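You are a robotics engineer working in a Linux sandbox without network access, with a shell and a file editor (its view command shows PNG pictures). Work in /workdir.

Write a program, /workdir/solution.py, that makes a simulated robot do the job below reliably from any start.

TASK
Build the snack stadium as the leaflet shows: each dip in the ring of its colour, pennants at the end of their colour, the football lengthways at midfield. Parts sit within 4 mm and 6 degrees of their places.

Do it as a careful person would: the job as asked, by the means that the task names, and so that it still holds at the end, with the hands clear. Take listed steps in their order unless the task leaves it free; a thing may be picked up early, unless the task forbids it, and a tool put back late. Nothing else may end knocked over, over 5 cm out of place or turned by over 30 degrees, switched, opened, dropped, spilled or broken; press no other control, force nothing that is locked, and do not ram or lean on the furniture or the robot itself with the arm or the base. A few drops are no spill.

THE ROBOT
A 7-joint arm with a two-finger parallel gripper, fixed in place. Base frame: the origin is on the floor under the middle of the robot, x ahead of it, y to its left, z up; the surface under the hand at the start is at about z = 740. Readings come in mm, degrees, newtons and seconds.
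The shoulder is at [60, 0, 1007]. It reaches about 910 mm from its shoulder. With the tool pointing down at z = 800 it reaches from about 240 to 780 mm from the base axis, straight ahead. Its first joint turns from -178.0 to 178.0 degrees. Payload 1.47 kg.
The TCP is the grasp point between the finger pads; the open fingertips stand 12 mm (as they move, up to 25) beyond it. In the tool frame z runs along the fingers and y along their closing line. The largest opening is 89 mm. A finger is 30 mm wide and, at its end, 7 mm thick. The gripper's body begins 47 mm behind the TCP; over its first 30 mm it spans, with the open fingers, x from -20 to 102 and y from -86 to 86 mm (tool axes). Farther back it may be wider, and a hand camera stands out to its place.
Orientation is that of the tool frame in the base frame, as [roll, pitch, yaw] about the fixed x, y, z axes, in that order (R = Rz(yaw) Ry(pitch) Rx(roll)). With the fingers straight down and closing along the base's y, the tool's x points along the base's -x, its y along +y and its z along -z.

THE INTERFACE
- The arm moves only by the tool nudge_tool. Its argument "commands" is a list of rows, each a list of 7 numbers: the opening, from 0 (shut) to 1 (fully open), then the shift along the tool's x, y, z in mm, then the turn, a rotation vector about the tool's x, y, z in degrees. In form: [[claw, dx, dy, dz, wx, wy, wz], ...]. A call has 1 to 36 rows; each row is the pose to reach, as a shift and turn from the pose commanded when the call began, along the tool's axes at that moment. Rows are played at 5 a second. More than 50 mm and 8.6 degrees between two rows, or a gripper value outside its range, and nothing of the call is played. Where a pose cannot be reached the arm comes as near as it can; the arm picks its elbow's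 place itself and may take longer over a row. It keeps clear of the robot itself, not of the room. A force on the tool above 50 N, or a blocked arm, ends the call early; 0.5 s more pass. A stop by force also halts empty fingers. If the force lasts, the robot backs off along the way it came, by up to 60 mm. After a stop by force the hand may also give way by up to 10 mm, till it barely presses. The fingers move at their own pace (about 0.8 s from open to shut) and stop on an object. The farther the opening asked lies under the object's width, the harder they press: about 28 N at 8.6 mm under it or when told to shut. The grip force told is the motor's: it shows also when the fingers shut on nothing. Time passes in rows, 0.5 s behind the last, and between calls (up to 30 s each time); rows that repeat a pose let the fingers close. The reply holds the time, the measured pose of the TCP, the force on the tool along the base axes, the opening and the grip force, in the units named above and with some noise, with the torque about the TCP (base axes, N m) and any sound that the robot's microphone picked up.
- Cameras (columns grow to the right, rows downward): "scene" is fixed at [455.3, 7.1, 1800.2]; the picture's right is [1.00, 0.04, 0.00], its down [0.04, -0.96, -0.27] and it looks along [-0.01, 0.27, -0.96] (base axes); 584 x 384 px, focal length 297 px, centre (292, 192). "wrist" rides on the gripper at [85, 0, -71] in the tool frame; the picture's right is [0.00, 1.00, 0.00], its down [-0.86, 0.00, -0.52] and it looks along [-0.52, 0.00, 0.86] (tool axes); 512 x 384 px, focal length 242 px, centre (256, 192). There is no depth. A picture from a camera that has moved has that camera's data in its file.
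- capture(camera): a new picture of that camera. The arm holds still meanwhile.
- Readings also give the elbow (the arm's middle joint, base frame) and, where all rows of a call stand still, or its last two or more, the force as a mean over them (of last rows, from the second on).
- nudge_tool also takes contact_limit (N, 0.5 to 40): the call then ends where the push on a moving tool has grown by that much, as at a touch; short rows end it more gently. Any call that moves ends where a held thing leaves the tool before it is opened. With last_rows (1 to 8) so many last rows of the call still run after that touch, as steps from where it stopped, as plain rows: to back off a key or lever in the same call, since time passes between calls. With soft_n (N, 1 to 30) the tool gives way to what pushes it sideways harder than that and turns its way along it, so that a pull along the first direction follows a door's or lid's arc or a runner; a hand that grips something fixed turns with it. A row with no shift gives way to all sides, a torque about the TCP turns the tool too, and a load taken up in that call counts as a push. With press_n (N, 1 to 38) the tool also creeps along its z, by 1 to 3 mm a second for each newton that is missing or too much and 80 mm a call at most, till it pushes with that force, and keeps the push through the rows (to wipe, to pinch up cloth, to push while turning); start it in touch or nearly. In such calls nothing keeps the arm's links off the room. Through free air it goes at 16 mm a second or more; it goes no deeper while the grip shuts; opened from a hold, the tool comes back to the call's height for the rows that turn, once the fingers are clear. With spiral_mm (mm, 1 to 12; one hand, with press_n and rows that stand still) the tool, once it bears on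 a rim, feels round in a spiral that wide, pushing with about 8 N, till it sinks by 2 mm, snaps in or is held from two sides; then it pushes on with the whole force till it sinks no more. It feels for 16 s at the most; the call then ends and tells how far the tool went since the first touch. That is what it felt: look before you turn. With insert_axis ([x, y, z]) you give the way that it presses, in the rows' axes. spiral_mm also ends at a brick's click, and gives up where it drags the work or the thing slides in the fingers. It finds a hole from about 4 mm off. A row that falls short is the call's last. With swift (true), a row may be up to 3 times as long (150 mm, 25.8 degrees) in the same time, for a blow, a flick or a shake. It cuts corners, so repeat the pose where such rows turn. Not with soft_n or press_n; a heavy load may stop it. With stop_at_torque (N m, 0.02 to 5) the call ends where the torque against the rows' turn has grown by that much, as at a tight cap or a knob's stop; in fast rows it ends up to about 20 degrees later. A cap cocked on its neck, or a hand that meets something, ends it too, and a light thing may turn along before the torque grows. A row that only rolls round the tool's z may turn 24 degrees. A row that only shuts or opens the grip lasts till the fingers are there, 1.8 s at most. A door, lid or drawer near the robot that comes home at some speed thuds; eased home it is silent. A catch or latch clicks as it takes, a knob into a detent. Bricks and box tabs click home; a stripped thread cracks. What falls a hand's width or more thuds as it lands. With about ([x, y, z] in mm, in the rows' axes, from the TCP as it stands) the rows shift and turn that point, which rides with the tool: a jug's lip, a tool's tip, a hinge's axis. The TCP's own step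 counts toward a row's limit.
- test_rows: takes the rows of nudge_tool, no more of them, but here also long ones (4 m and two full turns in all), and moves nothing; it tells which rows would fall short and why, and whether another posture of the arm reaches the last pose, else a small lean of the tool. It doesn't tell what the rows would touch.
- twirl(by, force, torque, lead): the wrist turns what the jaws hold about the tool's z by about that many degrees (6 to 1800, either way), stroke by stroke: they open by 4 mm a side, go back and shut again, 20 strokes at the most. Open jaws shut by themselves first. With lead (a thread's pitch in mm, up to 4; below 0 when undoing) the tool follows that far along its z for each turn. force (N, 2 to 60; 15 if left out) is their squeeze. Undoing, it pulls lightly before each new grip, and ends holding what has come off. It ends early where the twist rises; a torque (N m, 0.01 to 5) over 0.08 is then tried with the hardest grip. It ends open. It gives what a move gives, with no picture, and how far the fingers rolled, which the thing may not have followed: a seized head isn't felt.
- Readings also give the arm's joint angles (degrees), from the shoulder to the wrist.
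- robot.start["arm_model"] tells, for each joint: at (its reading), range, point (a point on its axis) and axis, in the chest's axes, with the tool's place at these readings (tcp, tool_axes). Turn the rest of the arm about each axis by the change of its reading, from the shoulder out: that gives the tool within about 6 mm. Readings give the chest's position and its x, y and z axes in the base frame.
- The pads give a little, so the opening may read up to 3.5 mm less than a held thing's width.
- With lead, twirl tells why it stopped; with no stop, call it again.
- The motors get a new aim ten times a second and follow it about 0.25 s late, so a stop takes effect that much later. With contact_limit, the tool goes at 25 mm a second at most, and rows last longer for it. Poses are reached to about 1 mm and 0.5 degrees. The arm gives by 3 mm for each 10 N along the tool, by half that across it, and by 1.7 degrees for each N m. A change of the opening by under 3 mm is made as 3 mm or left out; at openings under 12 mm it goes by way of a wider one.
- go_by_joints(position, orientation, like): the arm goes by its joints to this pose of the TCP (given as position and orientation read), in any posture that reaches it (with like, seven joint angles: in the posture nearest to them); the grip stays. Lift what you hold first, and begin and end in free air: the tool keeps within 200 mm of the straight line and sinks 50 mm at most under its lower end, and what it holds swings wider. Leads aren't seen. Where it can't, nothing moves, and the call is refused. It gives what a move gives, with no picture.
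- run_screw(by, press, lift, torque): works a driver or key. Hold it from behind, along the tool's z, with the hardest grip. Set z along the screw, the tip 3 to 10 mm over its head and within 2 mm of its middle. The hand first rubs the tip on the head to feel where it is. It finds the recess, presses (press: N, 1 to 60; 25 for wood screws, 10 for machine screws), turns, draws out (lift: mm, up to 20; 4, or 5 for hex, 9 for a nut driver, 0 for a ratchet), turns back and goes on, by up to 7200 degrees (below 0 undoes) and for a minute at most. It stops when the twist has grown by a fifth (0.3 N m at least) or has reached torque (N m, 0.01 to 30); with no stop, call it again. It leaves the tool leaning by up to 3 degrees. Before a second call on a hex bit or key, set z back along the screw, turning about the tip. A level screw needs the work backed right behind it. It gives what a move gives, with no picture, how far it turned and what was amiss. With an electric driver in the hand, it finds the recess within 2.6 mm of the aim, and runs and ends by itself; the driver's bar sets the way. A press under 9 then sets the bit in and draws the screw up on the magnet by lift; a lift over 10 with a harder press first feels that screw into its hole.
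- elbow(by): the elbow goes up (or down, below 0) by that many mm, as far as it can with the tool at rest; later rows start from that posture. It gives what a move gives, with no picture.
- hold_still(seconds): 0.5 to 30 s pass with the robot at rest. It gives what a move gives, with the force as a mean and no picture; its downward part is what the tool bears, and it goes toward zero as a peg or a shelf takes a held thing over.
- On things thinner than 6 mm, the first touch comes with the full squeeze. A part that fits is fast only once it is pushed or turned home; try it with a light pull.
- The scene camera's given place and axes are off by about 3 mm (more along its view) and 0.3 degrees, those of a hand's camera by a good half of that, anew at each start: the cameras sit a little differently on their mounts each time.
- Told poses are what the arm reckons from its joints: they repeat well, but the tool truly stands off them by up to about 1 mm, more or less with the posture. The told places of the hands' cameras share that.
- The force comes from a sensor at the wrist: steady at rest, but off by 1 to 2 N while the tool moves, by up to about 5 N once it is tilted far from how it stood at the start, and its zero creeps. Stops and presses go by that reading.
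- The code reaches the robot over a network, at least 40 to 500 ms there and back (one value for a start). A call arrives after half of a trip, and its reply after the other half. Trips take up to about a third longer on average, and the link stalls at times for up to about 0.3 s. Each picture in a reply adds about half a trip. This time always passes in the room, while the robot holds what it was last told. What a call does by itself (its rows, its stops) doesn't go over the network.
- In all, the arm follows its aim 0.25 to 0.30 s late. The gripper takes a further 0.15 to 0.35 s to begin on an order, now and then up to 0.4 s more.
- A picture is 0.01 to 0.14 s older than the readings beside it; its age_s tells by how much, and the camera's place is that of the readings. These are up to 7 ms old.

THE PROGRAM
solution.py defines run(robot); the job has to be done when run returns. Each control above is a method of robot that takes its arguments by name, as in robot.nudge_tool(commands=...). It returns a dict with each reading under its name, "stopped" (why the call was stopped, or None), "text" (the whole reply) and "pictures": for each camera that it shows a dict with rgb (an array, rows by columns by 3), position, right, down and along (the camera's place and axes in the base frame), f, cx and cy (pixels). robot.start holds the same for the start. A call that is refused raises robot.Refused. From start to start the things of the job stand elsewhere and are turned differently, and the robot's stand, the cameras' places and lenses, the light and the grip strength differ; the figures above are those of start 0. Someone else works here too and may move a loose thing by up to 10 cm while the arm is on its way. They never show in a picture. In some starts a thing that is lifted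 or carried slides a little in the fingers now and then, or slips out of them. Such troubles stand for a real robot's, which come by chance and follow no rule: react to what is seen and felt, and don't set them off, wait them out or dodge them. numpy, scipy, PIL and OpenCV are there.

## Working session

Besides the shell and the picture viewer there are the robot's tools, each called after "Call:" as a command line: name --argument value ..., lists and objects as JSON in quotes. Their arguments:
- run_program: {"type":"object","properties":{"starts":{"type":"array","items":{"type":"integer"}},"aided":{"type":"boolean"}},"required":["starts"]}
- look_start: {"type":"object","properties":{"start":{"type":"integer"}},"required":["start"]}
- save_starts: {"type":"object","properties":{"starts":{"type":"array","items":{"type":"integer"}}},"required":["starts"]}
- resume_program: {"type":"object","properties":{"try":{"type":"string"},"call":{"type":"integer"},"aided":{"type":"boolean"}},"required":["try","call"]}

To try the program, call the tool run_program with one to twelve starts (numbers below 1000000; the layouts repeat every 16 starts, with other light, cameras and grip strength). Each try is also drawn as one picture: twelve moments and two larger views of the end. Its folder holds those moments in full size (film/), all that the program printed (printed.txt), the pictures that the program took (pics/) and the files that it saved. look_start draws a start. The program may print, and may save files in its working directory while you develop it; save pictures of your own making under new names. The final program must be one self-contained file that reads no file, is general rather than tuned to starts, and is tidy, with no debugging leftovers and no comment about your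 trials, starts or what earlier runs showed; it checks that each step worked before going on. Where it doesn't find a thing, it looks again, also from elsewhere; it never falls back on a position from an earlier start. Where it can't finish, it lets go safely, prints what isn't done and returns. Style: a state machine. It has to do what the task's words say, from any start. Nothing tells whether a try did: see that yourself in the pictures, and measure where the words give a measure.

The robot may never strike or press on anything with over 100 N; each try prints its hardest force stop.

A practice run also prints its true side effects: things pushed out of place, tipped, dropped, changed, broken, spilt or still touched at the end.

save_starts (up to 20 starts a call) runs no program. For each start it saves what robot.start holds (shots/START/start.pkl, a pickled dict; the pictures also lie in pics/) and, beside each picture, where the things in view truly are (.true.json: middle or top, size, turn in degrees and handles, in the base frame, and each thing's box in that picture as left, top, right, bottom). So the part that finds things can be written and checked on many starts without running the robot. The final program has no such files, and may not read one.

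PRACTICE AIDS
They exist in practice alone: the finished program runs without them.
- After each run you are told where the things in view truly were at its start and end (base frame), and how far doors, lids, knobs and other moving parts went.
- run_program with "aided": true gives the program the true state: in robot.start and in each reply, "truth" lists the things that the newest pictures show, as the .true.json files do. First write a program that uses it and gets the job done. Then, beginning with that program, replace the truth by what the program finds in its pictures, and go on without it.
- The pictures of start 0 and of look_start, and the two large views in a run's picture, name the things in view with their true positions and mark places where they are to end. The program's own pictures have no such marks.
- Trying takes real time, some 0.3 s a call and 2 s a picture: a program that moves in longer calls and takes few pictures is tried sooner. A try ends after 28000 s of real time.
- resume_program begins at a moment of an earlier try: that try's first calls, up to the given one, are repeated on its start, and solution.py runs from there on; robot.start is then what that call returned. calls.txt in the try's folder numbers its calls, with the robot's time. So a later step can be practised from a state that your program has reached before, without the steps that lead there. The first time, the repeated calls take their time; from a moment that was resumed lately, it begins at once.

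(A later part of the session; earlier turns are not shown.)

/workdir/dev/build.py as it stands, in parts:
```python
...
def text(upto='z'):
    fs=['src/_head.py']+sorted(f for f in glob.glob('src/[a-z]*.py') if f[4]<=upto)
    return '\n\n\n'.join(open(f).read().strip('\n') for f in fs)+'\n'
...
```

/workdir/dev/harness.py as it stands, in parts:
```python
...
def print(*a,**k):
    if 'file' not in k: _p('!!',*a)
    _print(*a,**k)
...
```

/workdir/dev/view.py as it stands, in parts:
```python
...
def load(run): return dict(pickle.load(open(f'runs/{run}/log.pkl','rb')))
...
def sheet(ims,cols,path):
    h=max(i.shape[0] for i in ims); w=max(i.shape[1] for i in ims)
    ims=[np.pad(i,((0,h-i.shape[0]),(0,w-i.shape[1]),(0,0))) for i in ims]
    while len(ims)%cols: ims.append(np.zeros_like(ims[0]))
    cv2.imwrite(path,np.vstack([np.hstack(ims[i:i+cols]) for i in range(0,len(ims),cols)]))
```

View /workdir/runs/060_start84/film.png

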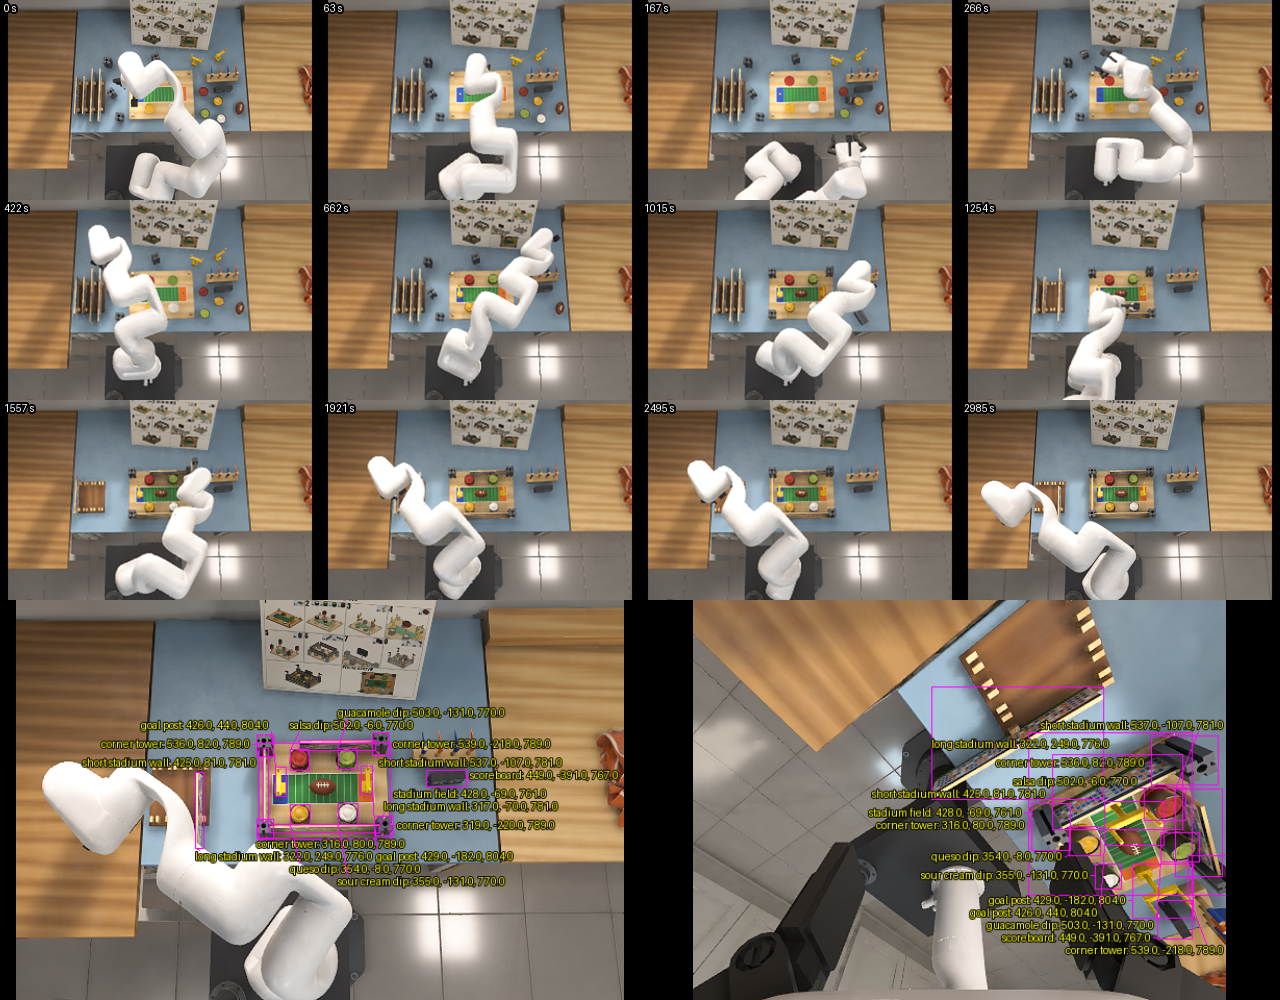

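```bash
cd /workdir; sleep 20; cat tmp/rep84.txt; cat src/c_vision.py
```

```text
# ---------------------------------------------------------------- vision

PAINTS = {"red": (120, 45, 38), "green": (106, 123, 54), "yellow": (168, 130, 37), "white": (181, 176, 166),
          "grass": (50, 101, 53), "blue": (44, 68, 128), "orange": (178, 88, 36), "wood": (168, 144, 105),
          "brown": (87, 50, 33), "slate": (76, 77, 77), "black": (50, 48, 47), "paper": (150, 148, 137),
          "crowd": (130, 128, 126), "lemon": (168, 130, 24)}
FINGER_GREY = (40.15, 38.31, 36.92)
QUARTER = np.array([[0, 1], [-1, 0]])


def tint(rgb):
    """Two ratios of colour, which light and shade hardly change, and the brightness."""
    r, g, b = np.log(np.moveaxis(np.asarray(rgb, np.float32), -1, 0).clip(0) + 15)
    return r - g, b - g, (r + g + b) / 3


def likeness(tints, paint):
    red, blue, light = tint(PAINTS[paint])
    widths = 0.07 + 0.2 * abs(red), 0.07 + 0.3 * abs(blue), 0.5 + 0.6 * np.hypot(red, blue)
    return np.exp(-0.5 * sum(((a - b) / w) ** 2 for a, b, w in zip(tints, (red, blue, light), widths)))


def told_camera(shot):
    return pose(shot["position"], Rotation.from_matrix(np.c_[shot["right"], shot["down"], shot["along"]]).as_matrix())


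class Picture:
    """A picture of the wrist camera, with where camera and hand were."""

    def __init__(self, shot, camera, tool, opening, gains):
        self.camera, self.tool = camera, tool
        self.lens = np.array([[shot["f"], 0, shot["cx"] - 0.5], [0, shot["f"], shot["cy"] - 0.5], [0, 0, 1]])
        self.image = cv2.GaussianBlur(np.asarray(shot["rgb"] * gains, np.float32), (0, 0), 0.6)
        self.fingers = [(fingers_shape(round(opening)), tool)]
        self.clear = np.zeros(self.image.shape[:2], np.float32)
        self.clear[2:366, 2:-2] = 1
        for corners, _ in self.fingers[0][0].solids:
            cv2.fillConvexPoly(self.clear, cv2.convexHull(self.project(apply(tool, corners)).round().astype(np.int32)), 0)
        self.clear = cv2.erode(self.clear, np.ones((5, 5)))

    @property
    def eye(self):
        return self.camera[:3, 3]

    @cached_property
    def tints(self):
        return tint(self.image)

    def project(self, points):
        q = apply(inv(self.camera), points) @ self.lens.T
        return q[..., :2] / np.maximum(q[..., 2:], 1.0)

    def inside(self, uv):
        return (uv > 4).all(-1) & (uv[..., 0] < self.image.shape[1] - 5) & (uv[..., 1] < 364)

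    def plan_view(self, source, corner, cell, size, z):
        """Source, laid onto a level grid at height z; columns run along x and rows along y."""
        grid = np.array([[cell, 0, corner[0]], [0, cell, corner[1]], [0, 0, z], [0, 0, 1]])
        return cv2.warpPerspective(source, self.lens @ inv(self.camera)[:3] @ grid, tuple(size),
                                   flags=cv2.INTER_LINEAR | cv2.WARP_INVERSE_MAP)


def white_balance(pictures):
    """Gains that take out most of the colour cast, judged by the grey of the fingers."""
    inner = np.s_[20:355, 20:-20]
    greys = [np.log(picture.image[inner][cv2.erode(1 - picture.clear, np.ones((21, 21)))[inner] > 0] + 0.1).mean(0) for picture in pictures]
    cast = np.mean(greys, 0) - np.log(FINGER_GREY)
    return np.exp(0.8 * (cast.mean() - cast))


def sample(image, uv):
    uv = uv.astype(np.float32)
    return cv2.remap(image, uv[..., 0], uv[..., 1], cv2.INTER_CUBIC, borderMode=cv2.BORDER_REPLICATE)


def hidden(points, eye, bodies, margin):
    """Which points lie behind the solids of the bodies, each grown by margin."""
    result = np.zeros(len(points), bool)
    for shape, at in bodies:
        p, e = apply(inv(at), points), apply(inv(at), eye)
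        low, high = shape.corners.min(0), shape.corners.max(0)
        middle = (low + high) / 2 - e
        near = np.flatnonzero(norm(np.cross(unit(p - e), middle), axis=1) < norm(high - low) / 2 + 3)
        for _, planes in shape.solids if len(near) else ():
            a = p[near] @ planes[:, :3].T + planes[:, 3] - margin
            b = e @ planes[:, :3].T + planes[:, 3] - margin
            t = a / np.where(a == b, 1e-9, a - b)
            result[near] |= np.where(a > b, t, 0).max(1).clip(0) < np.where(a <= b, t, 1).min(1).clip(None, 1)
    return result


def visible_edges(shape, at, picture, others):
    """The thing's edge points that the picture can show: in space, in the picture, and their normals there."""
    points, directions = shape.outline(apply(inv(at), picture.eye))
    points, directions = apply(at, points), directions @ at[:3, :3].T
    uv = picture.project(points)
    along = picture.project(points + 0.1 * directions) - uv
    keep = picture.inside(uv) & (norm(along, axis=1) * norm(points - picture.eye, axis=1) > 0.02 * picture.lens[0, 0])
    keep[keep] = ~hidden(points[keep], picture.eye, [(shape, at)], -0.2)
    keep[keep] = ~hidden(points[keep] + 3 * unit(picture.eye - points[keep]), picture.eye, others + picture.fingers, 0.7)
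    return points[keep], uv[keep], unit(along[keep]) @ QUARTER


def nearest_edges(picture, uv, normals, reach):
    """Offset along each normal to the likeliest edge within reach, and that edge's strength."""
    steps = np.arange(-reach - 1, reach + 1.01, 0.5)
    across = uv[:, None] + normals[:, None] * steps[:, None]
    along = (normals @ QUARTER)[:, None]
    profile = sum(sample(picture.image, across + k * along) for k in (-1, 0, 1)) / 3
    slope = norm(profile[:, 2:] - profile[:, :-2], axis=2)
    peaks = (slope[:, 1:-1] >= slope[:, 2:]) & (slope[:, 1:-1] > slope[:, :-2])
    rank = peaks * np.sqrt(slope[:, 1:-1]) * np.exp(-0.7 * (steps[2:-2] / reach) ** 2)
    best, rows = rank.argmax(1) + 1, np.arange(len(uv))
    a, b, c = (slope[rows, best + k] for k in (-1, 0, 1))
    return steps[best + 1] + 0.25 * (a - c) / np.minimum(a - 2 * b + c, -1e-6), b * peaks.any(1)


@lru_cache(None)
def scatter(x=0, y=0, z=0, pitch=0, yaw=0):
    """A grid of small moves that reaches this far (mm, degrees) each way."""
    steps = [span(-far, far, step) if far else [0] for far, step in ((x, 1), (y, 1), (z, 1), (0, 1), (pitch, 2), (yaw, 2))]
    return np.array([twist(step) for step in lattice(*steps)])


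def seek(shape, start, pictures, moves, others=()):
    """Of the start moved by each of the moves (base frame), the pose whose edges lie best on the pictures'."""
    scores = np.zeros(len(moves))
    for picture in pictures:
        points, _, normals = visible_edges(shape, start, picture, list(others))
        if len(points) >= 25:
            chosen = slice(None, None, len(points) // 150 + 1)
            uv = picture.project(points[chosen] @ moves[:, :3, :3].transpose(0, 2, 1) + moves[:, None, :3, 3])
            across, along = (norm(sample(picture.image, uv + d) - sample(picture.image, uv - d), axis=2)
                             for d in (normals[chosen], normals[chosen] @ QUARTER))
            scores += ((across - along).clip(0) / (across + 15)).mean(1)
    poses = moves @ start
    return poses[np.argmax(scores - 0.001 * norm(poses[:, :3, 3] - start[:3, 3], axis=1))]


@dataclass
class Fit:
    at: np.ndarray
    support: float = 0.0
    count: int = 0


def fit(shape, start, pictures, spread, others=(), frame=None, reaches=(4, 3, 2, 1.5, 1.5), prior=None):
    """Draw the thing's edges onto those in the pictures.

    Spread tells how far (mm and degrees, along and about the frame's axes) it may be from the prior pose.
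    """
    prior = start if prior is None else prior
    frame = prior if frame is None else frame
    stiffness = np.diag(1 / np.square(spread))
    result = Fit(start)
    for reach in reaches:
        rows, offsets, strengths = [], [], []
        for picture in pictures:
            points, uv, normals = visible_edges(shape, result.at, picture, list(others))
            if len(points) == 0:
                continue
            offset, strength = nearest_edges(picture, uv, normals, reach)
            pull = np.stack([((picture.project(points + 0.01 * axis) - uv) * normals).sum(1) * 100 for axis in frame[:3, :3].T], 1)
            rows.append(np.c_[pull, np.radians(np.cross(apply(inv(frame), points), pull))])
            offsets.append(offset)
            strengths.append(strength)
        if sum(map(len, rows)) < 8:
            return Fit(start)
        J, offset, strength = map(np.concatenate, (rows, offsets, strengths))
        so_far = untwist(inv(frame) @ result.at @ inv(prior) @ frame)
        trust = np.clip((strength - 2) / 12, 0, 1)
        step = np.zeros(6)
        for _ in range(6):
            weight = trust / (1 + ((offset - J @ step) / (0.3 * reach)) ** 2) ** 2 / reach ** 2 * 2
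            information = J.T @ (J * weight[:, None])
            step = np.linalg.solve(information + stiffness, J.T @ (weight * offset) - stiffness @ so_far)
        good = (abs(offset - J @ step) < 0.7) * np.clip((strength - 2) / 6, 0, 1)
        result = Fit(frame @ twist(step) @ inv(frame) @ result.at, good.mean(), len(good))
    return result


def calibrate(pictures, fits):
    """How the wrist camera sits off its told place, from views of one thing out of different directions."""
    def misfit(x):
        mount, thing = twist(x[:6]), fits[0].at @ twist(x[6:])
        terms = [x[:6] / [1.5, 1.5, 1.5, 0.15, 0.15, 0.15]]
        for picture, seen in zip(pictures, fits):
            error = untwist(inv(thing) @ picture.camera @ mount @ inv(picture.camera) @ seen.at)
            terms.append(error / [0.3, 0.3, 0.3, 0.07, 0.07, 0.05])
        return np.concatenate(terms)

    best = least_squares(misfit, np.zeros(12), loss="soft_l1", f_scale=2).x
    return twist(best[:6]), fits[0].at @ twist(best[6:])


def paint_match(shape, at, pictures, others=()):
    """How well the thing's painted spots show their paints, from 0 to 1."""
    total = weights = 0.0
    for paint, spots, weight in shape.spots:
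        points, seen = apply(at, spots), []
        for picture in pictures:
            uv = picture.project(points)
            shown = picture.inside(uv) & ~hidden(points + UP, picture.eye, list(others) + picture.fingers, 0.5)
            if shown.any():
                seen.extend(likeness(tint(sample(picture.image, uv[None, shown])), paint)[0])
        if seen:
            total, weights = total + weight * np.mean(seen), weights + max(weight, 0)
    return total / max(weights, 0.1)


def flag_headings(shape, at, pictures, others):
    """The pennant, turned about its pole till its flag lies best on its colour: by a little, and by any angle."""
    yaws, (paint, spots, _) = np.arange(-180, 180, 1.5), shape.spots[1]
    poses = at @ twists(np.outer(yaws, np.eye(6)[5]))
    points, scores = spots @ poses[:, :3, :3].transpose(0, 2, 1) + poses[:, None, :3, 3], np.zeros(len(yaws))
    for picture in pictures:
        uv, covered = picture.project(points), hidden(points.reshape(-1, 3), picture.eye, others + picture.fingers, 0.5)
        scores += (likeness(tint(sample(picture.image, uv)), paint) * (picture.inside(uv) & ~covered.reshape(len(yaws), -1))).sum(1)
    return poses[np.unique([np.argmax(scores * (abs(yaws) < 30)), np.argmax(scores)])]


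def mark_match(shape, at, pictures, others):
    """Above 0 where the thing's marks show as they should, below 0 where they don't; squarer and nearer views count more."""
    total = 0.0
    for picture in pictures:
        for normal, hue, *spots in shape.marks:
            spots = [apply(at, points) for points in spots]
            sight = picture.eye - spots[0].mean(0)
            weight = (max(at[:3, :3] @ normal @ unit(sight), 0) * 250 / norm(sight)) ** 2
            shown = [points[picture.inside(picture.project(points)) & ~hidden(points + 3 * unit(sight), picture.eye, others + picture.fingers, 1)]
                     for points in spots]
            if weight > 0.02 and all(len(part) > 0.6 * len(points) for part, points in zip(shown, spots)):
                light, dark = (np.mean(np.log(sample(picture.image, picture.project(points)[None]).clip(0) + 15) @ hue) for points in shown)
                total += weight * (light - dark - 0.05)
    return total


def edge_tensor(image):
    """Each pixel's slope of colour: its direction as a doubled angle (two maps) and its squared strength."""
    gx, gy = (cv2.Sobel(image, -1, *order, scale=0.25) for order in ((1, 0), (0, 1)))
    return np.dstack([part @ np.ones(3, np.float32) for part in (gx * gx - gy * gy, 2 * gx * gy, gx * gx + gy * gy)])


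class Sweep:
    """Several pictures laid onto level grids: whatever lies at a grid's height looks the same in all of them."""

    def __init__(self, pictures, middle, half, cell):
        self.pictures, self.cell = pictures, cell
        self.corner = np.asarray(middle[:2]) - half
        self.size = np.full(2, int(2 * half / cell) + 1)
        self.levels = {}

    def cover(self, z):
        return [picture.plan_view(picture.clear, self.corner, self.cell, self.size, z) for picture in self.pictures]

    def level(self, z):
        """Edge directions as doubled angles (two maps)."""
        if z not in self.levels:
            edges, cover = np.zeros((*self.size, 2), np.float32), self.cover(z)
            for picture, weight in zip(self.pictures, cover):
                x, y, width, height = cv2.boundingRect((weight > 0).astype(np.uint8))
                if width:
                    size, window = np.array([width, height]), np.s_[y:y + height, x:x + width]
                    fine = picture.plan_view(picture.image, self.corner + self.cell * np.array([x - 0.25, y - 0.25]), self.cell / 2, 2 * size, z)
                    tensor = cv2.GaussianBlur(cv2.resize(edge_tensor(fine), tuple(size), interpolation=cv2.INTER_AREA), (3, 3), 0.6)
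                    edges[window] += tensor[..., :2] * (weight[window] / (tensor[..., 2] + 150))[..., None]
            self.levels[z] = edges / (sum(cover) + 0.2)[..., None]
        return self.levels[z]

    def painted(self, paint, z):
        cover = self.cover(z)
        views = (picture.plan_view(likeness(picture.tints, paint).astype(np.float32), self.corner, self.cell, self.size, z)
                 for picture in self.pictures)
        return sum(view * weight for view, weight in zip(views, cover)) / (sum(cover) + 0.2)

    def correlate(self, source, points, weights):
        cells = np.round(points[:, :2] / self.cell).astype(int)
        radius = abs(cells).max()
        kernel = np.zeros((2 * radius + 1,) * 2, np.float32)
        np.add.at(kernel, (cells[:, 1] + radius, cells[:, 0] + radius), weights)
        return cv2.filter2D(source.astype(np.float32), -1, kernel, borderType=cv2.BORDER_CONSTANT)

    def candidates(self, shape, rest, period, most=60):
        """The likeliest poses of a thing that lies as in rest, but anywhere and turned by up to period degrees."""
        points, directions = shape.outline(apply(inv(rest), rest[:3, 3] + 1e4 * UP))
        points, directions = apply(rest, points), directions @ rest[:3, :3].T
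        eyes = circle(300, rest[2, 3] + 600, n=5)
        keep = (abs(directions[:, 2]) < 0.3) & (sum(~hidden(points, eye, [(shape, rest)], -1.5) for eye in eyes) >= 4)
        points, doubled = points[keep], 2 * np.arctan2(directions[keep, 1], directions[keep, 0]) + np.pi
        heights = 3 * np.round(points[:, 2] / 3)
        levels, counts = np.unique(heights, return_counts=True)
        levels = levels[counts > 0.25 * counts.max()]
        paints = [(self.painted(paint, 3 * round(apply(rest, spots)[:, 2].mean() / 3)), apply(rest, spots), weight)
                  for paint, spots, weight in shape.spots]
        size = norm(points[:, :2], axis=1).max()
        yaws = span(0, period, np.degrees(2.5 * self.cell / size))[:-1] if period else [0]
        best, which = np.zeros((2, *self.size), np.float32)
        for yaw in yaws:
            turned, angles = apply(turn("z", yaw), points), doubled + 2 * np.radians(yaw)
            edge = sum(self.correlate(self.level(z)[..., k], turned[heights == z], wave(angles[heights == z]) / np.isin(heights, levels).sum())
                       for z in levels for k, wave in enumerate((np.cos, np.sin)))
            colour = sum(self.correlate(source, apply(turn("z", yaw), spots), weight / len(spots)) for source, spots, weight in paints)
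            score = edge.clip(0) * colour.clip(0) / sum(max(weight, 0) for *_, weight in paints)
            best, which = np.maximum(best, score), np.where(score > best, yaw, which)
        rows, columns = np.nonzero((best == cv2.dilate(best, np.ones((9, 9)))) & (best > 0.01))
        order = np.argsort(-best[rows, columns])[:most]
        return [(best[r, c], flat(*self.corner + self.cell * np.array([c, r]), 0, which[r, c]) @ rest)
                for r, c in zip(rows[order], columns[order])]
```

```bash
cd /workdir; grep -n "def wall_shape" -A28 src/b_shapes.py; grep -n "def rack_bay_shape" -A12 src/b_shapes.py; python - <<'E'
import json,glob
for f in sorted(glob.glob('shots/4/pics/*.true.json')):
    for t in json.load(open(f)) if isinstance(json.load(open(f)),list) else json.load(open(f)).get('things',[]):
        if 'wall' in str(t.get('name')) or 'rack' in str(t.get('name')): print(f[-25:],t)
E
```

```text
222:def wall_shape(half):
223-    s = Shape(grass=0, crowd=9, black=51, wood=57)
224-    s.box(half, 3, 0.3, WALL_HEIGHT - 0.3)
225-    s.paint("wood", span(3 - half, half - 3, 2), [0], [WALL_HEIGHT])
226-    s.paint("wood", np.r_[span(-half - 20, -half - 3, 2), span(half + 3, half + 20, 2)], [0], [WALL_HEIGHT], -0.5)
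227-    for side in (1, -1):
228-        s.mark((0, side, 0), *(lattice(span(-90, 90, 10), [3 * side], [z]) for z in (5, 53)), hue=(-1, 2, -1))
229-    return s
230-
231-
232-def scoreboard_shape():
233-    s = Shape(black=0)
234-    section = np.array([(0, 10.7, 0), (0, 10.7, 54), (0, -10.7, 54), (0, -10.7, 0),
235-                        (0, -3.6, 0), (0, -3.6, 13.6), (0, 3.6, 13.6), (0, 3.6, 0)])
236-    s.cage(section - (44.6, 0, 0), section + (44.6, 0, 0))
237-    s.box(44.6, 10.7, 13.6, 54, edges=False)
238-    for y in (-7.15, 7.15):
239-        s.box(44.6, 3.55, 0, 13.6, 0, y, edges=False)
240-    s.paint("black", span(-40, 40, 4), span(-7, 7, 3.5), [54])
241-    for side in (1, -1):
242-        s.mark((0, side, 0), *(lattice(span(-38, 38, 2), [10.7 * side], [z]) for z in (45, 9)))
243-    return s
244-
245-
246-def pennant_shape(colour):
247-    """The flag points along x."""
248-    s = Shape(2, wood=0, **{colour: 55})
249-    s.lathe([5.85, 5.85], [1, 54.6])
250-    s.lathe([6.05, 6.05], [54.6, 86.9])
275:def rack_bay_shape():
276-    """The stretch of the rack that bears one wall."""
277-    s = Shape()
278-    s.box(80, 20, 0, 7.5)
279-    for x, y in lattice([-70, 70], [-8, 8]):
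280-        s.box(7, 3.7, 7.5, 24, x, y)
281-    return s
282-
283-
284-def leaflet_shape():
285-    s = Shape(8)
286-    sheet = apply(turn("x", 60), rectangle(210, 148.5, 0, 0, 148.5))
287-    s.loop(sheet)
/pics/000_scene.true.json {'name': 'long stadium wall', 'centre': [417.0, 249.0, 777.0], 'size': [276.0, 6.0, 58.0], 'yaw': 0.0, 'tilt': 0, 'foot_top_z': [748.0, 806.0], 'box': [128, 205, 175, 337]}
/pics/000_scene.true.json {'name': 'long stadium wall', 'centre': [417.0, 289.0, 777.0], 'size': [276.0, 6.0, 58.0], 'yaw': 0.0, 'tilt': 0, 'foot_top_z': [748.0, 806.0], 'box': [109, 212, 156, 344]}
/pics/000_scene.true.json {'name': 'short stadium wall', 'centre': [417.0, 329.0, 777.0], 'size': [196.0, 6.0, 58.0], 'yaw': 0.0, 'tilt': 0, 'foot_top_z': [748.0, 806.0], 'box': [95, 236, 132, 331]}
/pics/000_scene.true.json {'name': 'short stadium wall', 'centre': [417.0, 369.0, 777.0], 'size': [196.0, 6.0, 58.0], 'yaw': 0.0, 'tilt': 0, 'foot_top_z': [748.0, 806.0], 'box': [76, 243, 114, 338]}
/pics/000_wrist.true.json {'name': 'long stadium wall', 'centre': [417.0, 249.0, 777.0], 'size': [276.0, 6.0, 58.0], 'yaw': 0.0, 'tilt': 0, 'foot_top_z': [748.0, 806.0], 'box': [378, 0, 469, 197]}
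/pics/000_wrist.true.json {'name': 'long stadium wall', 'centre': [417.0, 289.0, 777.0], 'size': [276.0, 6.0, 58.0], 'yaw': 0.0, 'tilt': 0, 'foot_top_z': [748.0, 806.0], 'box': [405, 0, 510, 197]}
/pics/000_wrist.true.json {'name': 'short stadium wall', 'centre': [417.0, 329.0, 777.0], 'size': [196.0, 6.0, 58.0], 'yaw': 0.0, 'tilt': 0, 'foot_top_z': [748.0, 806.0], 'box': [442, 0, 512, 172]}
/pics/000_wrist.true.json {'name': 'short stadium wall', 'centre': [417.0, 369.0, 777.0], 'size': [196.0, 6.0, 58.0], 'yaw': 0.0, 'tilt': 0, 'foot_top_z': [748.0, 806.0], 'box': [471, 79, 512, 172]}
```

```bash
cd /workdir; cat tmp/rep84.txt; cat > tmp/sheet.py <<'E'
import sys
from PIL import Image, ImageDraw
run=sys.argv[1]; ns=[int(x) for x in sys.argv[2:]]
cols=4; rows=(len(ns)+cols-1)//cols; w,h=384,288
S=Image.new('RGB',(cols*w,rows*h))
for i,n in enumerate(ns):
    im=Image.open(f'runs/{run}/pics/{n:03d}_wrist.png').convert('RGB').resize((w,h)); ImageDraw.Draw(im).text((4,4),str(n),fill=(255,255,0)); S.paste(im,(i%cols*w,i//cols*h))
S.save('tmp/sheet.png')
E
python tmp/sheet.py 060_start84 579 585 595 604 610 620 629 635 642 661 683 694 706 712 747 762
```

```text
Traceback (most recent call last):
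  File "/workdir/tmp/sheet.py", line 7, in <module>
    im=Image.open(f'runs/{run}/pics/{n:03d}_wrist.png').convert('RGB').resize((w,h)); ImageDraw.Draw(im).text((4,4),str(n),fill=(255,255,0)); S.paste(im,(i%cols*w,i//cols*h))
       ~~~~~~~~~~^^^^^^^^^^^^^^^^^^^^^^^^^^^^^^^^^^^^^^
FileNotFoundError: [Errno 2] No such file or directory: 'runs/060_start84/pics/610_wrist.png'
```

View /workdir/tmp/sheet.png

```text
The path /workdir/tmp/sheet.png does not exist. Please provide a valid path.
```

```bash
cd /workdir; ls runs/060_start84/pics/*_wrist.png | sed 's/.*\///; s/_wrist.png//' | tr '\n' ' '; echo; ls runs/060_start93/pics/*_wrist.png | sed 's/.*\///; s/_wrist.png//' | tr '\n' ' '; cat tmp/rep84.txt; ps aux | grep replay | head -3
```

```text
000 009 013 016 020 023 027 030 034 037 041 044 048 051 054 057 060 064 068 071 086 090 1001 1004 1007 1011 1014 1017 1020 1023 102 1031 1033 1041 1044 1047 1050 1053 1057 1060 1063 1066 106 1070 1073 1082 1085 1088 1091 1096 1099 109 1103 1106 1111 1114 1118 1121 1125 1128 1134 1136 113 1144 1147 1150 1153 1156 1159 1163 1166 116 1171 1174 1178 1181 1185 1188 1192 1195 1199 1202 1208 120 1210 1218 1221 1224 1228 1231 1234 1237 123 1240 1245 1248 1252 1255 1259 1262 1266 1269 1273 1276 127 1282 1284 1293 1296 1299 1302 1305 1308 1311 1314 1319 1322 1326 1329 1333 1336 133 1340 1343 1347 1350 1357 1359 135 1367 1370 1373 1376 1379 1382 1385 1388 1393 1396 1400 1403 1407 1410 1414 1417 1421 1424 1431 1433 1441 1444 1447 144 1450 1453 147 151 154 158 161 165 168 173 175 184 187 190 193 197 200 204 207 211 213 222 225 229 232 235 240 243 246 250 254 259 262 265 269 273 276 281 285 288 291 295 298 304 307 310 313 317 321 326 329 332 335 340 343 350 353 356 359 364 367 374 377 381 384 389 392 397 401 404 407 411 414 421 425 428 431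 435 438 445 449 452 455 459 462 469 472 476 479 489 492 495 498 502 506 509 512 515 518 521 524 528 531 534 539 541 549 552 556 559 562 565 568 572 575 579 583 585 595 598 601 604 608 611 614 617 621 624 631 635 638 641 645 648 657 661 664 667 671 674 683 687 690 693 697 700 705 708 713 716 721 724 729 732 737 739 747 750 753 757 760 763 766 769 774 777 783 786 793 796 802 805 809 812 818 820 829 832 835 838 841 844 847 850 855 858 862 866 870 873 877 880 884 887 893 895 903 906 909 913 916 921 924 927 937 940 943 946 949 953 956 960 963 966 969 972 975 985 988 991 994 997 
000 008 011 015 018 022 025 029 032 036 039 043 047 050 053 056 059 063 067 070 076 079 085 089 092 096 101 104 110 113 117 120 125 128 133 137 140 144 148 152 157 161 164 167 172 175 183 186 189 192 197 200 208 211 215 218 224 227 232 236 239 242 246 249 257 260 264 267 271 274 282 285 288 291 297 300 307 310 314 317 321 324 332 335 338 341 346 349 359 362 365 368 373 376 386 389 392 395 400 404 413 417 420 423 427 430 440 443 447 451 456 460 464 468 472 477 481 485 489 493 498 502 505 509 513 516 521 525 529 533 537 542 546 550 554 558 562 567 571 575 579 agent    19281  0.0  0.0   7696  3268 ?        S    07:13   0:00 timeout 300 python dev/replay.py 060_start84
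agent    19369  0.0  0.0   4320  2692 ?        S    07:14   0:00 grep replay
```

```bash
cd /workdir; cat > tmp/sheet.py <<'E'
import sys,glob
from PIL import Image, ImageDraw
def picmap(run):
    calls=[int(l.split()[0]) for l in open(f'runs/{run}/calls.txt') if l.split()[3]=='capture']
    pics=sorted(int(f.split('/')[-1].split('_')[0]) for f in glob.glob(f'runs/{run}/pics/*_wrist.png'))[1:]
    assert len(calls)==len(pics),(len(calls),len(pics))
    return dict(zip(calls,pics))
if __name__=='__main__':
    run=sys.argv[1]; M=picmap(run); ns=[int(x) for x in sys.argv[2:]]
    cols=4; rows=(len(ns)+cols-1)//cols; w,h=384,288
    S=Image.new('RGB',(cols*w,rows*h))
    for i,n in enumerate(ns):
        im=Image.open(f'runs/{run}/pics/{M[n]:03d}_wrist.png').convert('RGB').resize((w,h)); ImageDraw.Draw(im).text((4,4),str(n),fill=(255,255,0)); S.paste(im,(i%cols*w,i//cols*h))
    S.save('tmp/sheet.png')
E
python tmp/sheet.py 060_start84 579 585 595 604 610 620 629 635 642 661 683 694 706 712 747 762; cat tmp/rep84.txt
```

```text
(no output)
```

View /workdir/tmp/sheet.png

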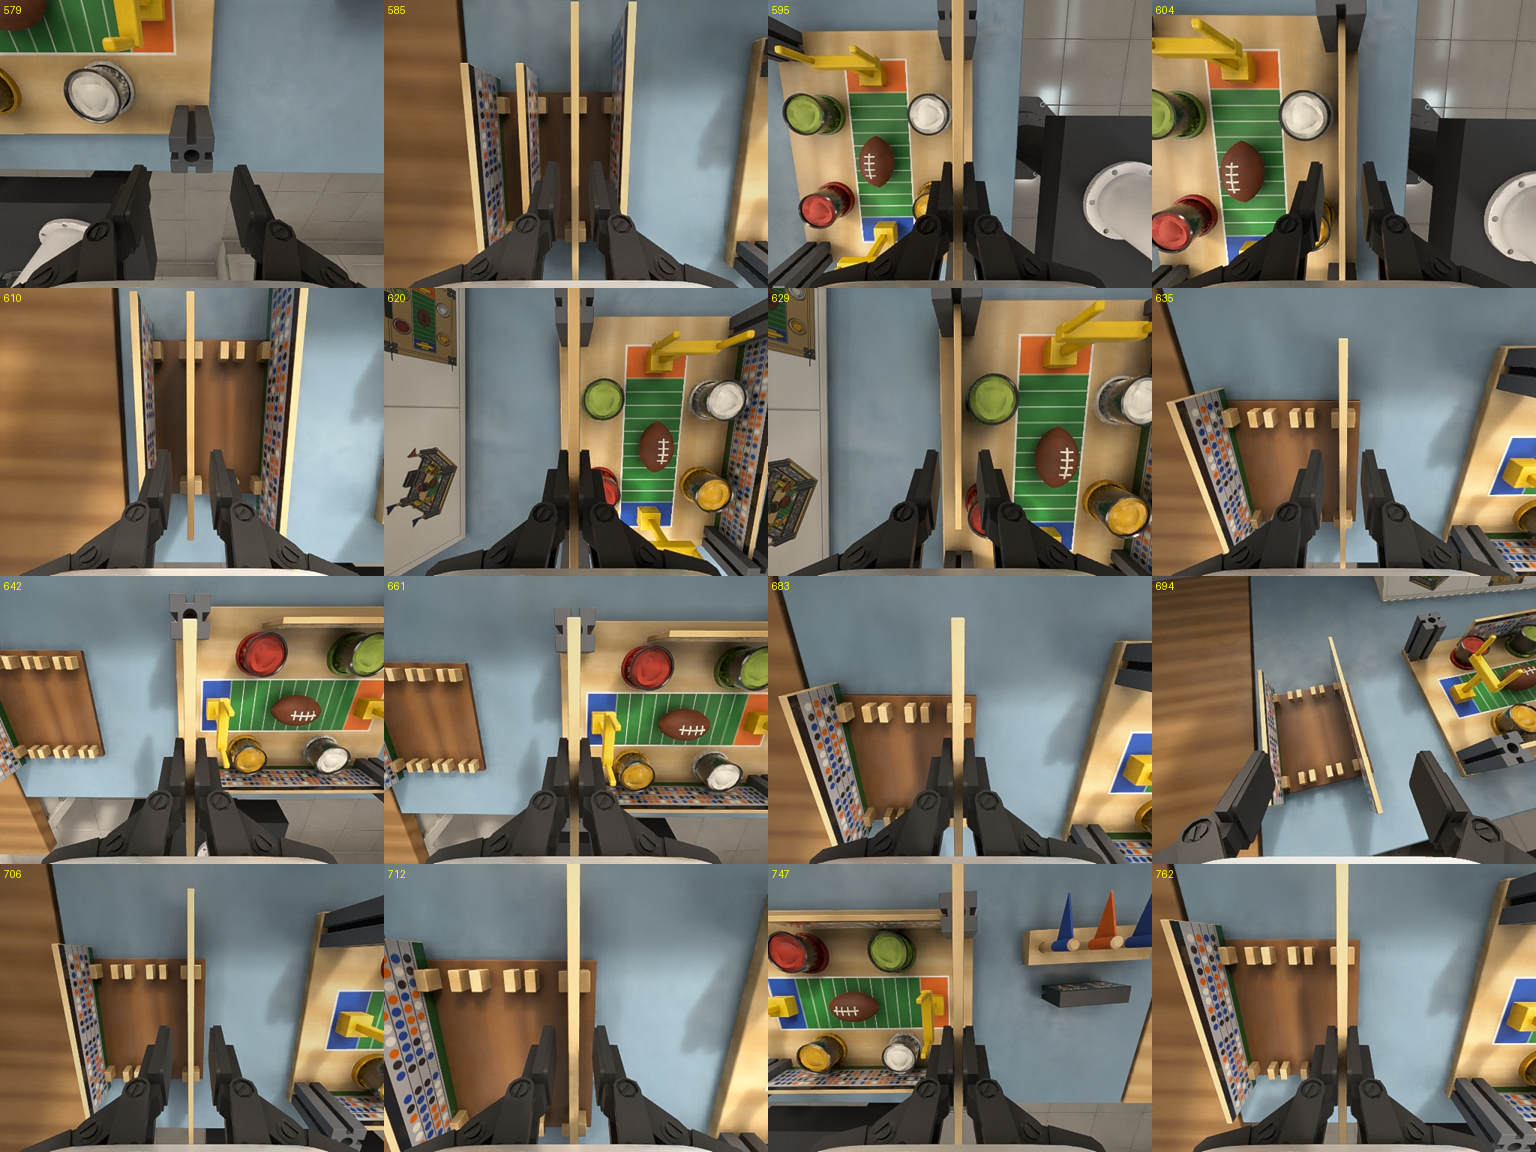

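```bash
cd /workdir; sleep 15; cat tmp/rep84.txt; python tmp/sheet.py 060_start93 $(awk '$4=="capture"{print $1}' runs/060_start93/calls.txt | tail -42 | head -12)
```

```text
060_start84 gains [0.96 0.99 1.05]
    long wall [418. 288.] -179 -> [417. 290.] -180 s0.79 p0.59 n1369
    long wall [421. 330.] -179 -> [420. 330.] -180 s0.55 p0.61 n1418
    long wall [379. 330.] -179 -> [377. 329.] -180 s0.69 p0.66 n1241
    long wall [415. 372.] -179 -> [415. 370.] -180 s0.67 p0.45 n1276
    long wall [454. 372.] -179 -> [456. 370.] -180 s0.61 p0.42 n1445
    long wall [418. 252.] -179 -> [417. 250.] -180 s0.83 p0.41 n1524
    long wall [493. 369.] 178 -> [496. 370.] -180 s0.51 p0.23 n1574
    long wall [325. 372.] -179 -> [325. 370.] -180 s0.69 p0.09 n924
    short wall [415. 372.] -180 -> [416. 370.] -180 s0.96 p0.57 n838
    short wall [379. 249.] -180 -> [380. 250.] -180 s0.79 p0.27 n996
    short wall [418. 249.] -175 -> [426. 250.] -180 s0.76 p0.20 n1198
    short wall [355. 372.] -180 -> [356. 370.] -180 s0.72 p0.17 n710
    short wall [ 256. -588.] -92 -> [ 255. -587.] -92 s0.16 p0.46 n830
    short wall [ 259. -564.] -92 -> [ 259. -565.] -90 s0.13 p0.45 n869
    short wall [157. 366.] -180 -> [157. 368.] 180 s0.34 p0.27 n246
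    short wall [175. 366.] -180 -> [176. 368.] 180 s0.36 p0.24 n270
[('long wall', array([377., 329.])), ('long wall', array([417., 290.])), ('short wall', array([380., 250.])), ('short wall', array([416., 370.]))]
    long wall [377. 329.] -180 -> [377. 329.] -180 s0.21 p0.09 n1970
gone long wall
    long wall [417. 290.] -180 -> [415. 289.] -179 s0.33 p0.06 n2139
gone long wall
    short wall [380. 250.] -180 -> [379. 249.] -179 s0.85 p0.19 n1671
    short wall [416. 370.] -180 -> [416. 371.] -180 s0.16 p0.15 n1655
gone short wall
gone tower
gone tower
gone tower
    long wall [ 277. -528.] -89 -> [ 277. -526.] -89 s0.16 p0.30 n953
    long wall [ 403. -465.] -179 -> [ 404. -464.] -180 s0.17 p0.31 n753
    long wall [ 379. -465.] -179 -> [ 381. -464.] -180 s0.16 p0.28 n848
    long wall [ 457. -465.] -179 -> [ 458. -464.] -180 s0.22 p0.33 n548
    long wall [ 274. -120.] -89 -> [ 272. -122.] -90 s0.23 p0.18 n1352
    long wall [ 448. -429.] -86 -> [ 447. -430.] -86 s0.36 p0.35 n577
    long wall [ 304. -531.] -105 -> [ 303. -531.] -105 s0.12 p0.36 n920
    long wall [415. 159.] -179 -> [416. 161.] -179 s0.15 p0.31 n1897
    short wall [ 277. -564.] -87 -> [ 276. -564.] -87 s0.17 p0.49 n626
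    short wall [ 421. -465.] -180 -> [ 421. -464.] -180 s0.26 p0.35 n429
    short wall [ 280. -600.] -87 -> [ 279. -599.] -90 s0.30 p0.57 n454
    short wall [ 376. -465.] -180 -> [ 378. -463.] -179 s0.19 p0.22 n663
    short wall [ 670. -117.] -48 -> [ 670. -117.] -48 s0.66 p0.55 n198
    short wall [ 643. -156.] -57 -> [ 640. -152.] -55 s0.27 p0.43 n523
[('long wall', None), ('long wall', None), ('short wall', array([379., 249.])), ('short wall', array([ 670., -117.])), ('tower', None), ('tower', None), ('tower', None)]
```

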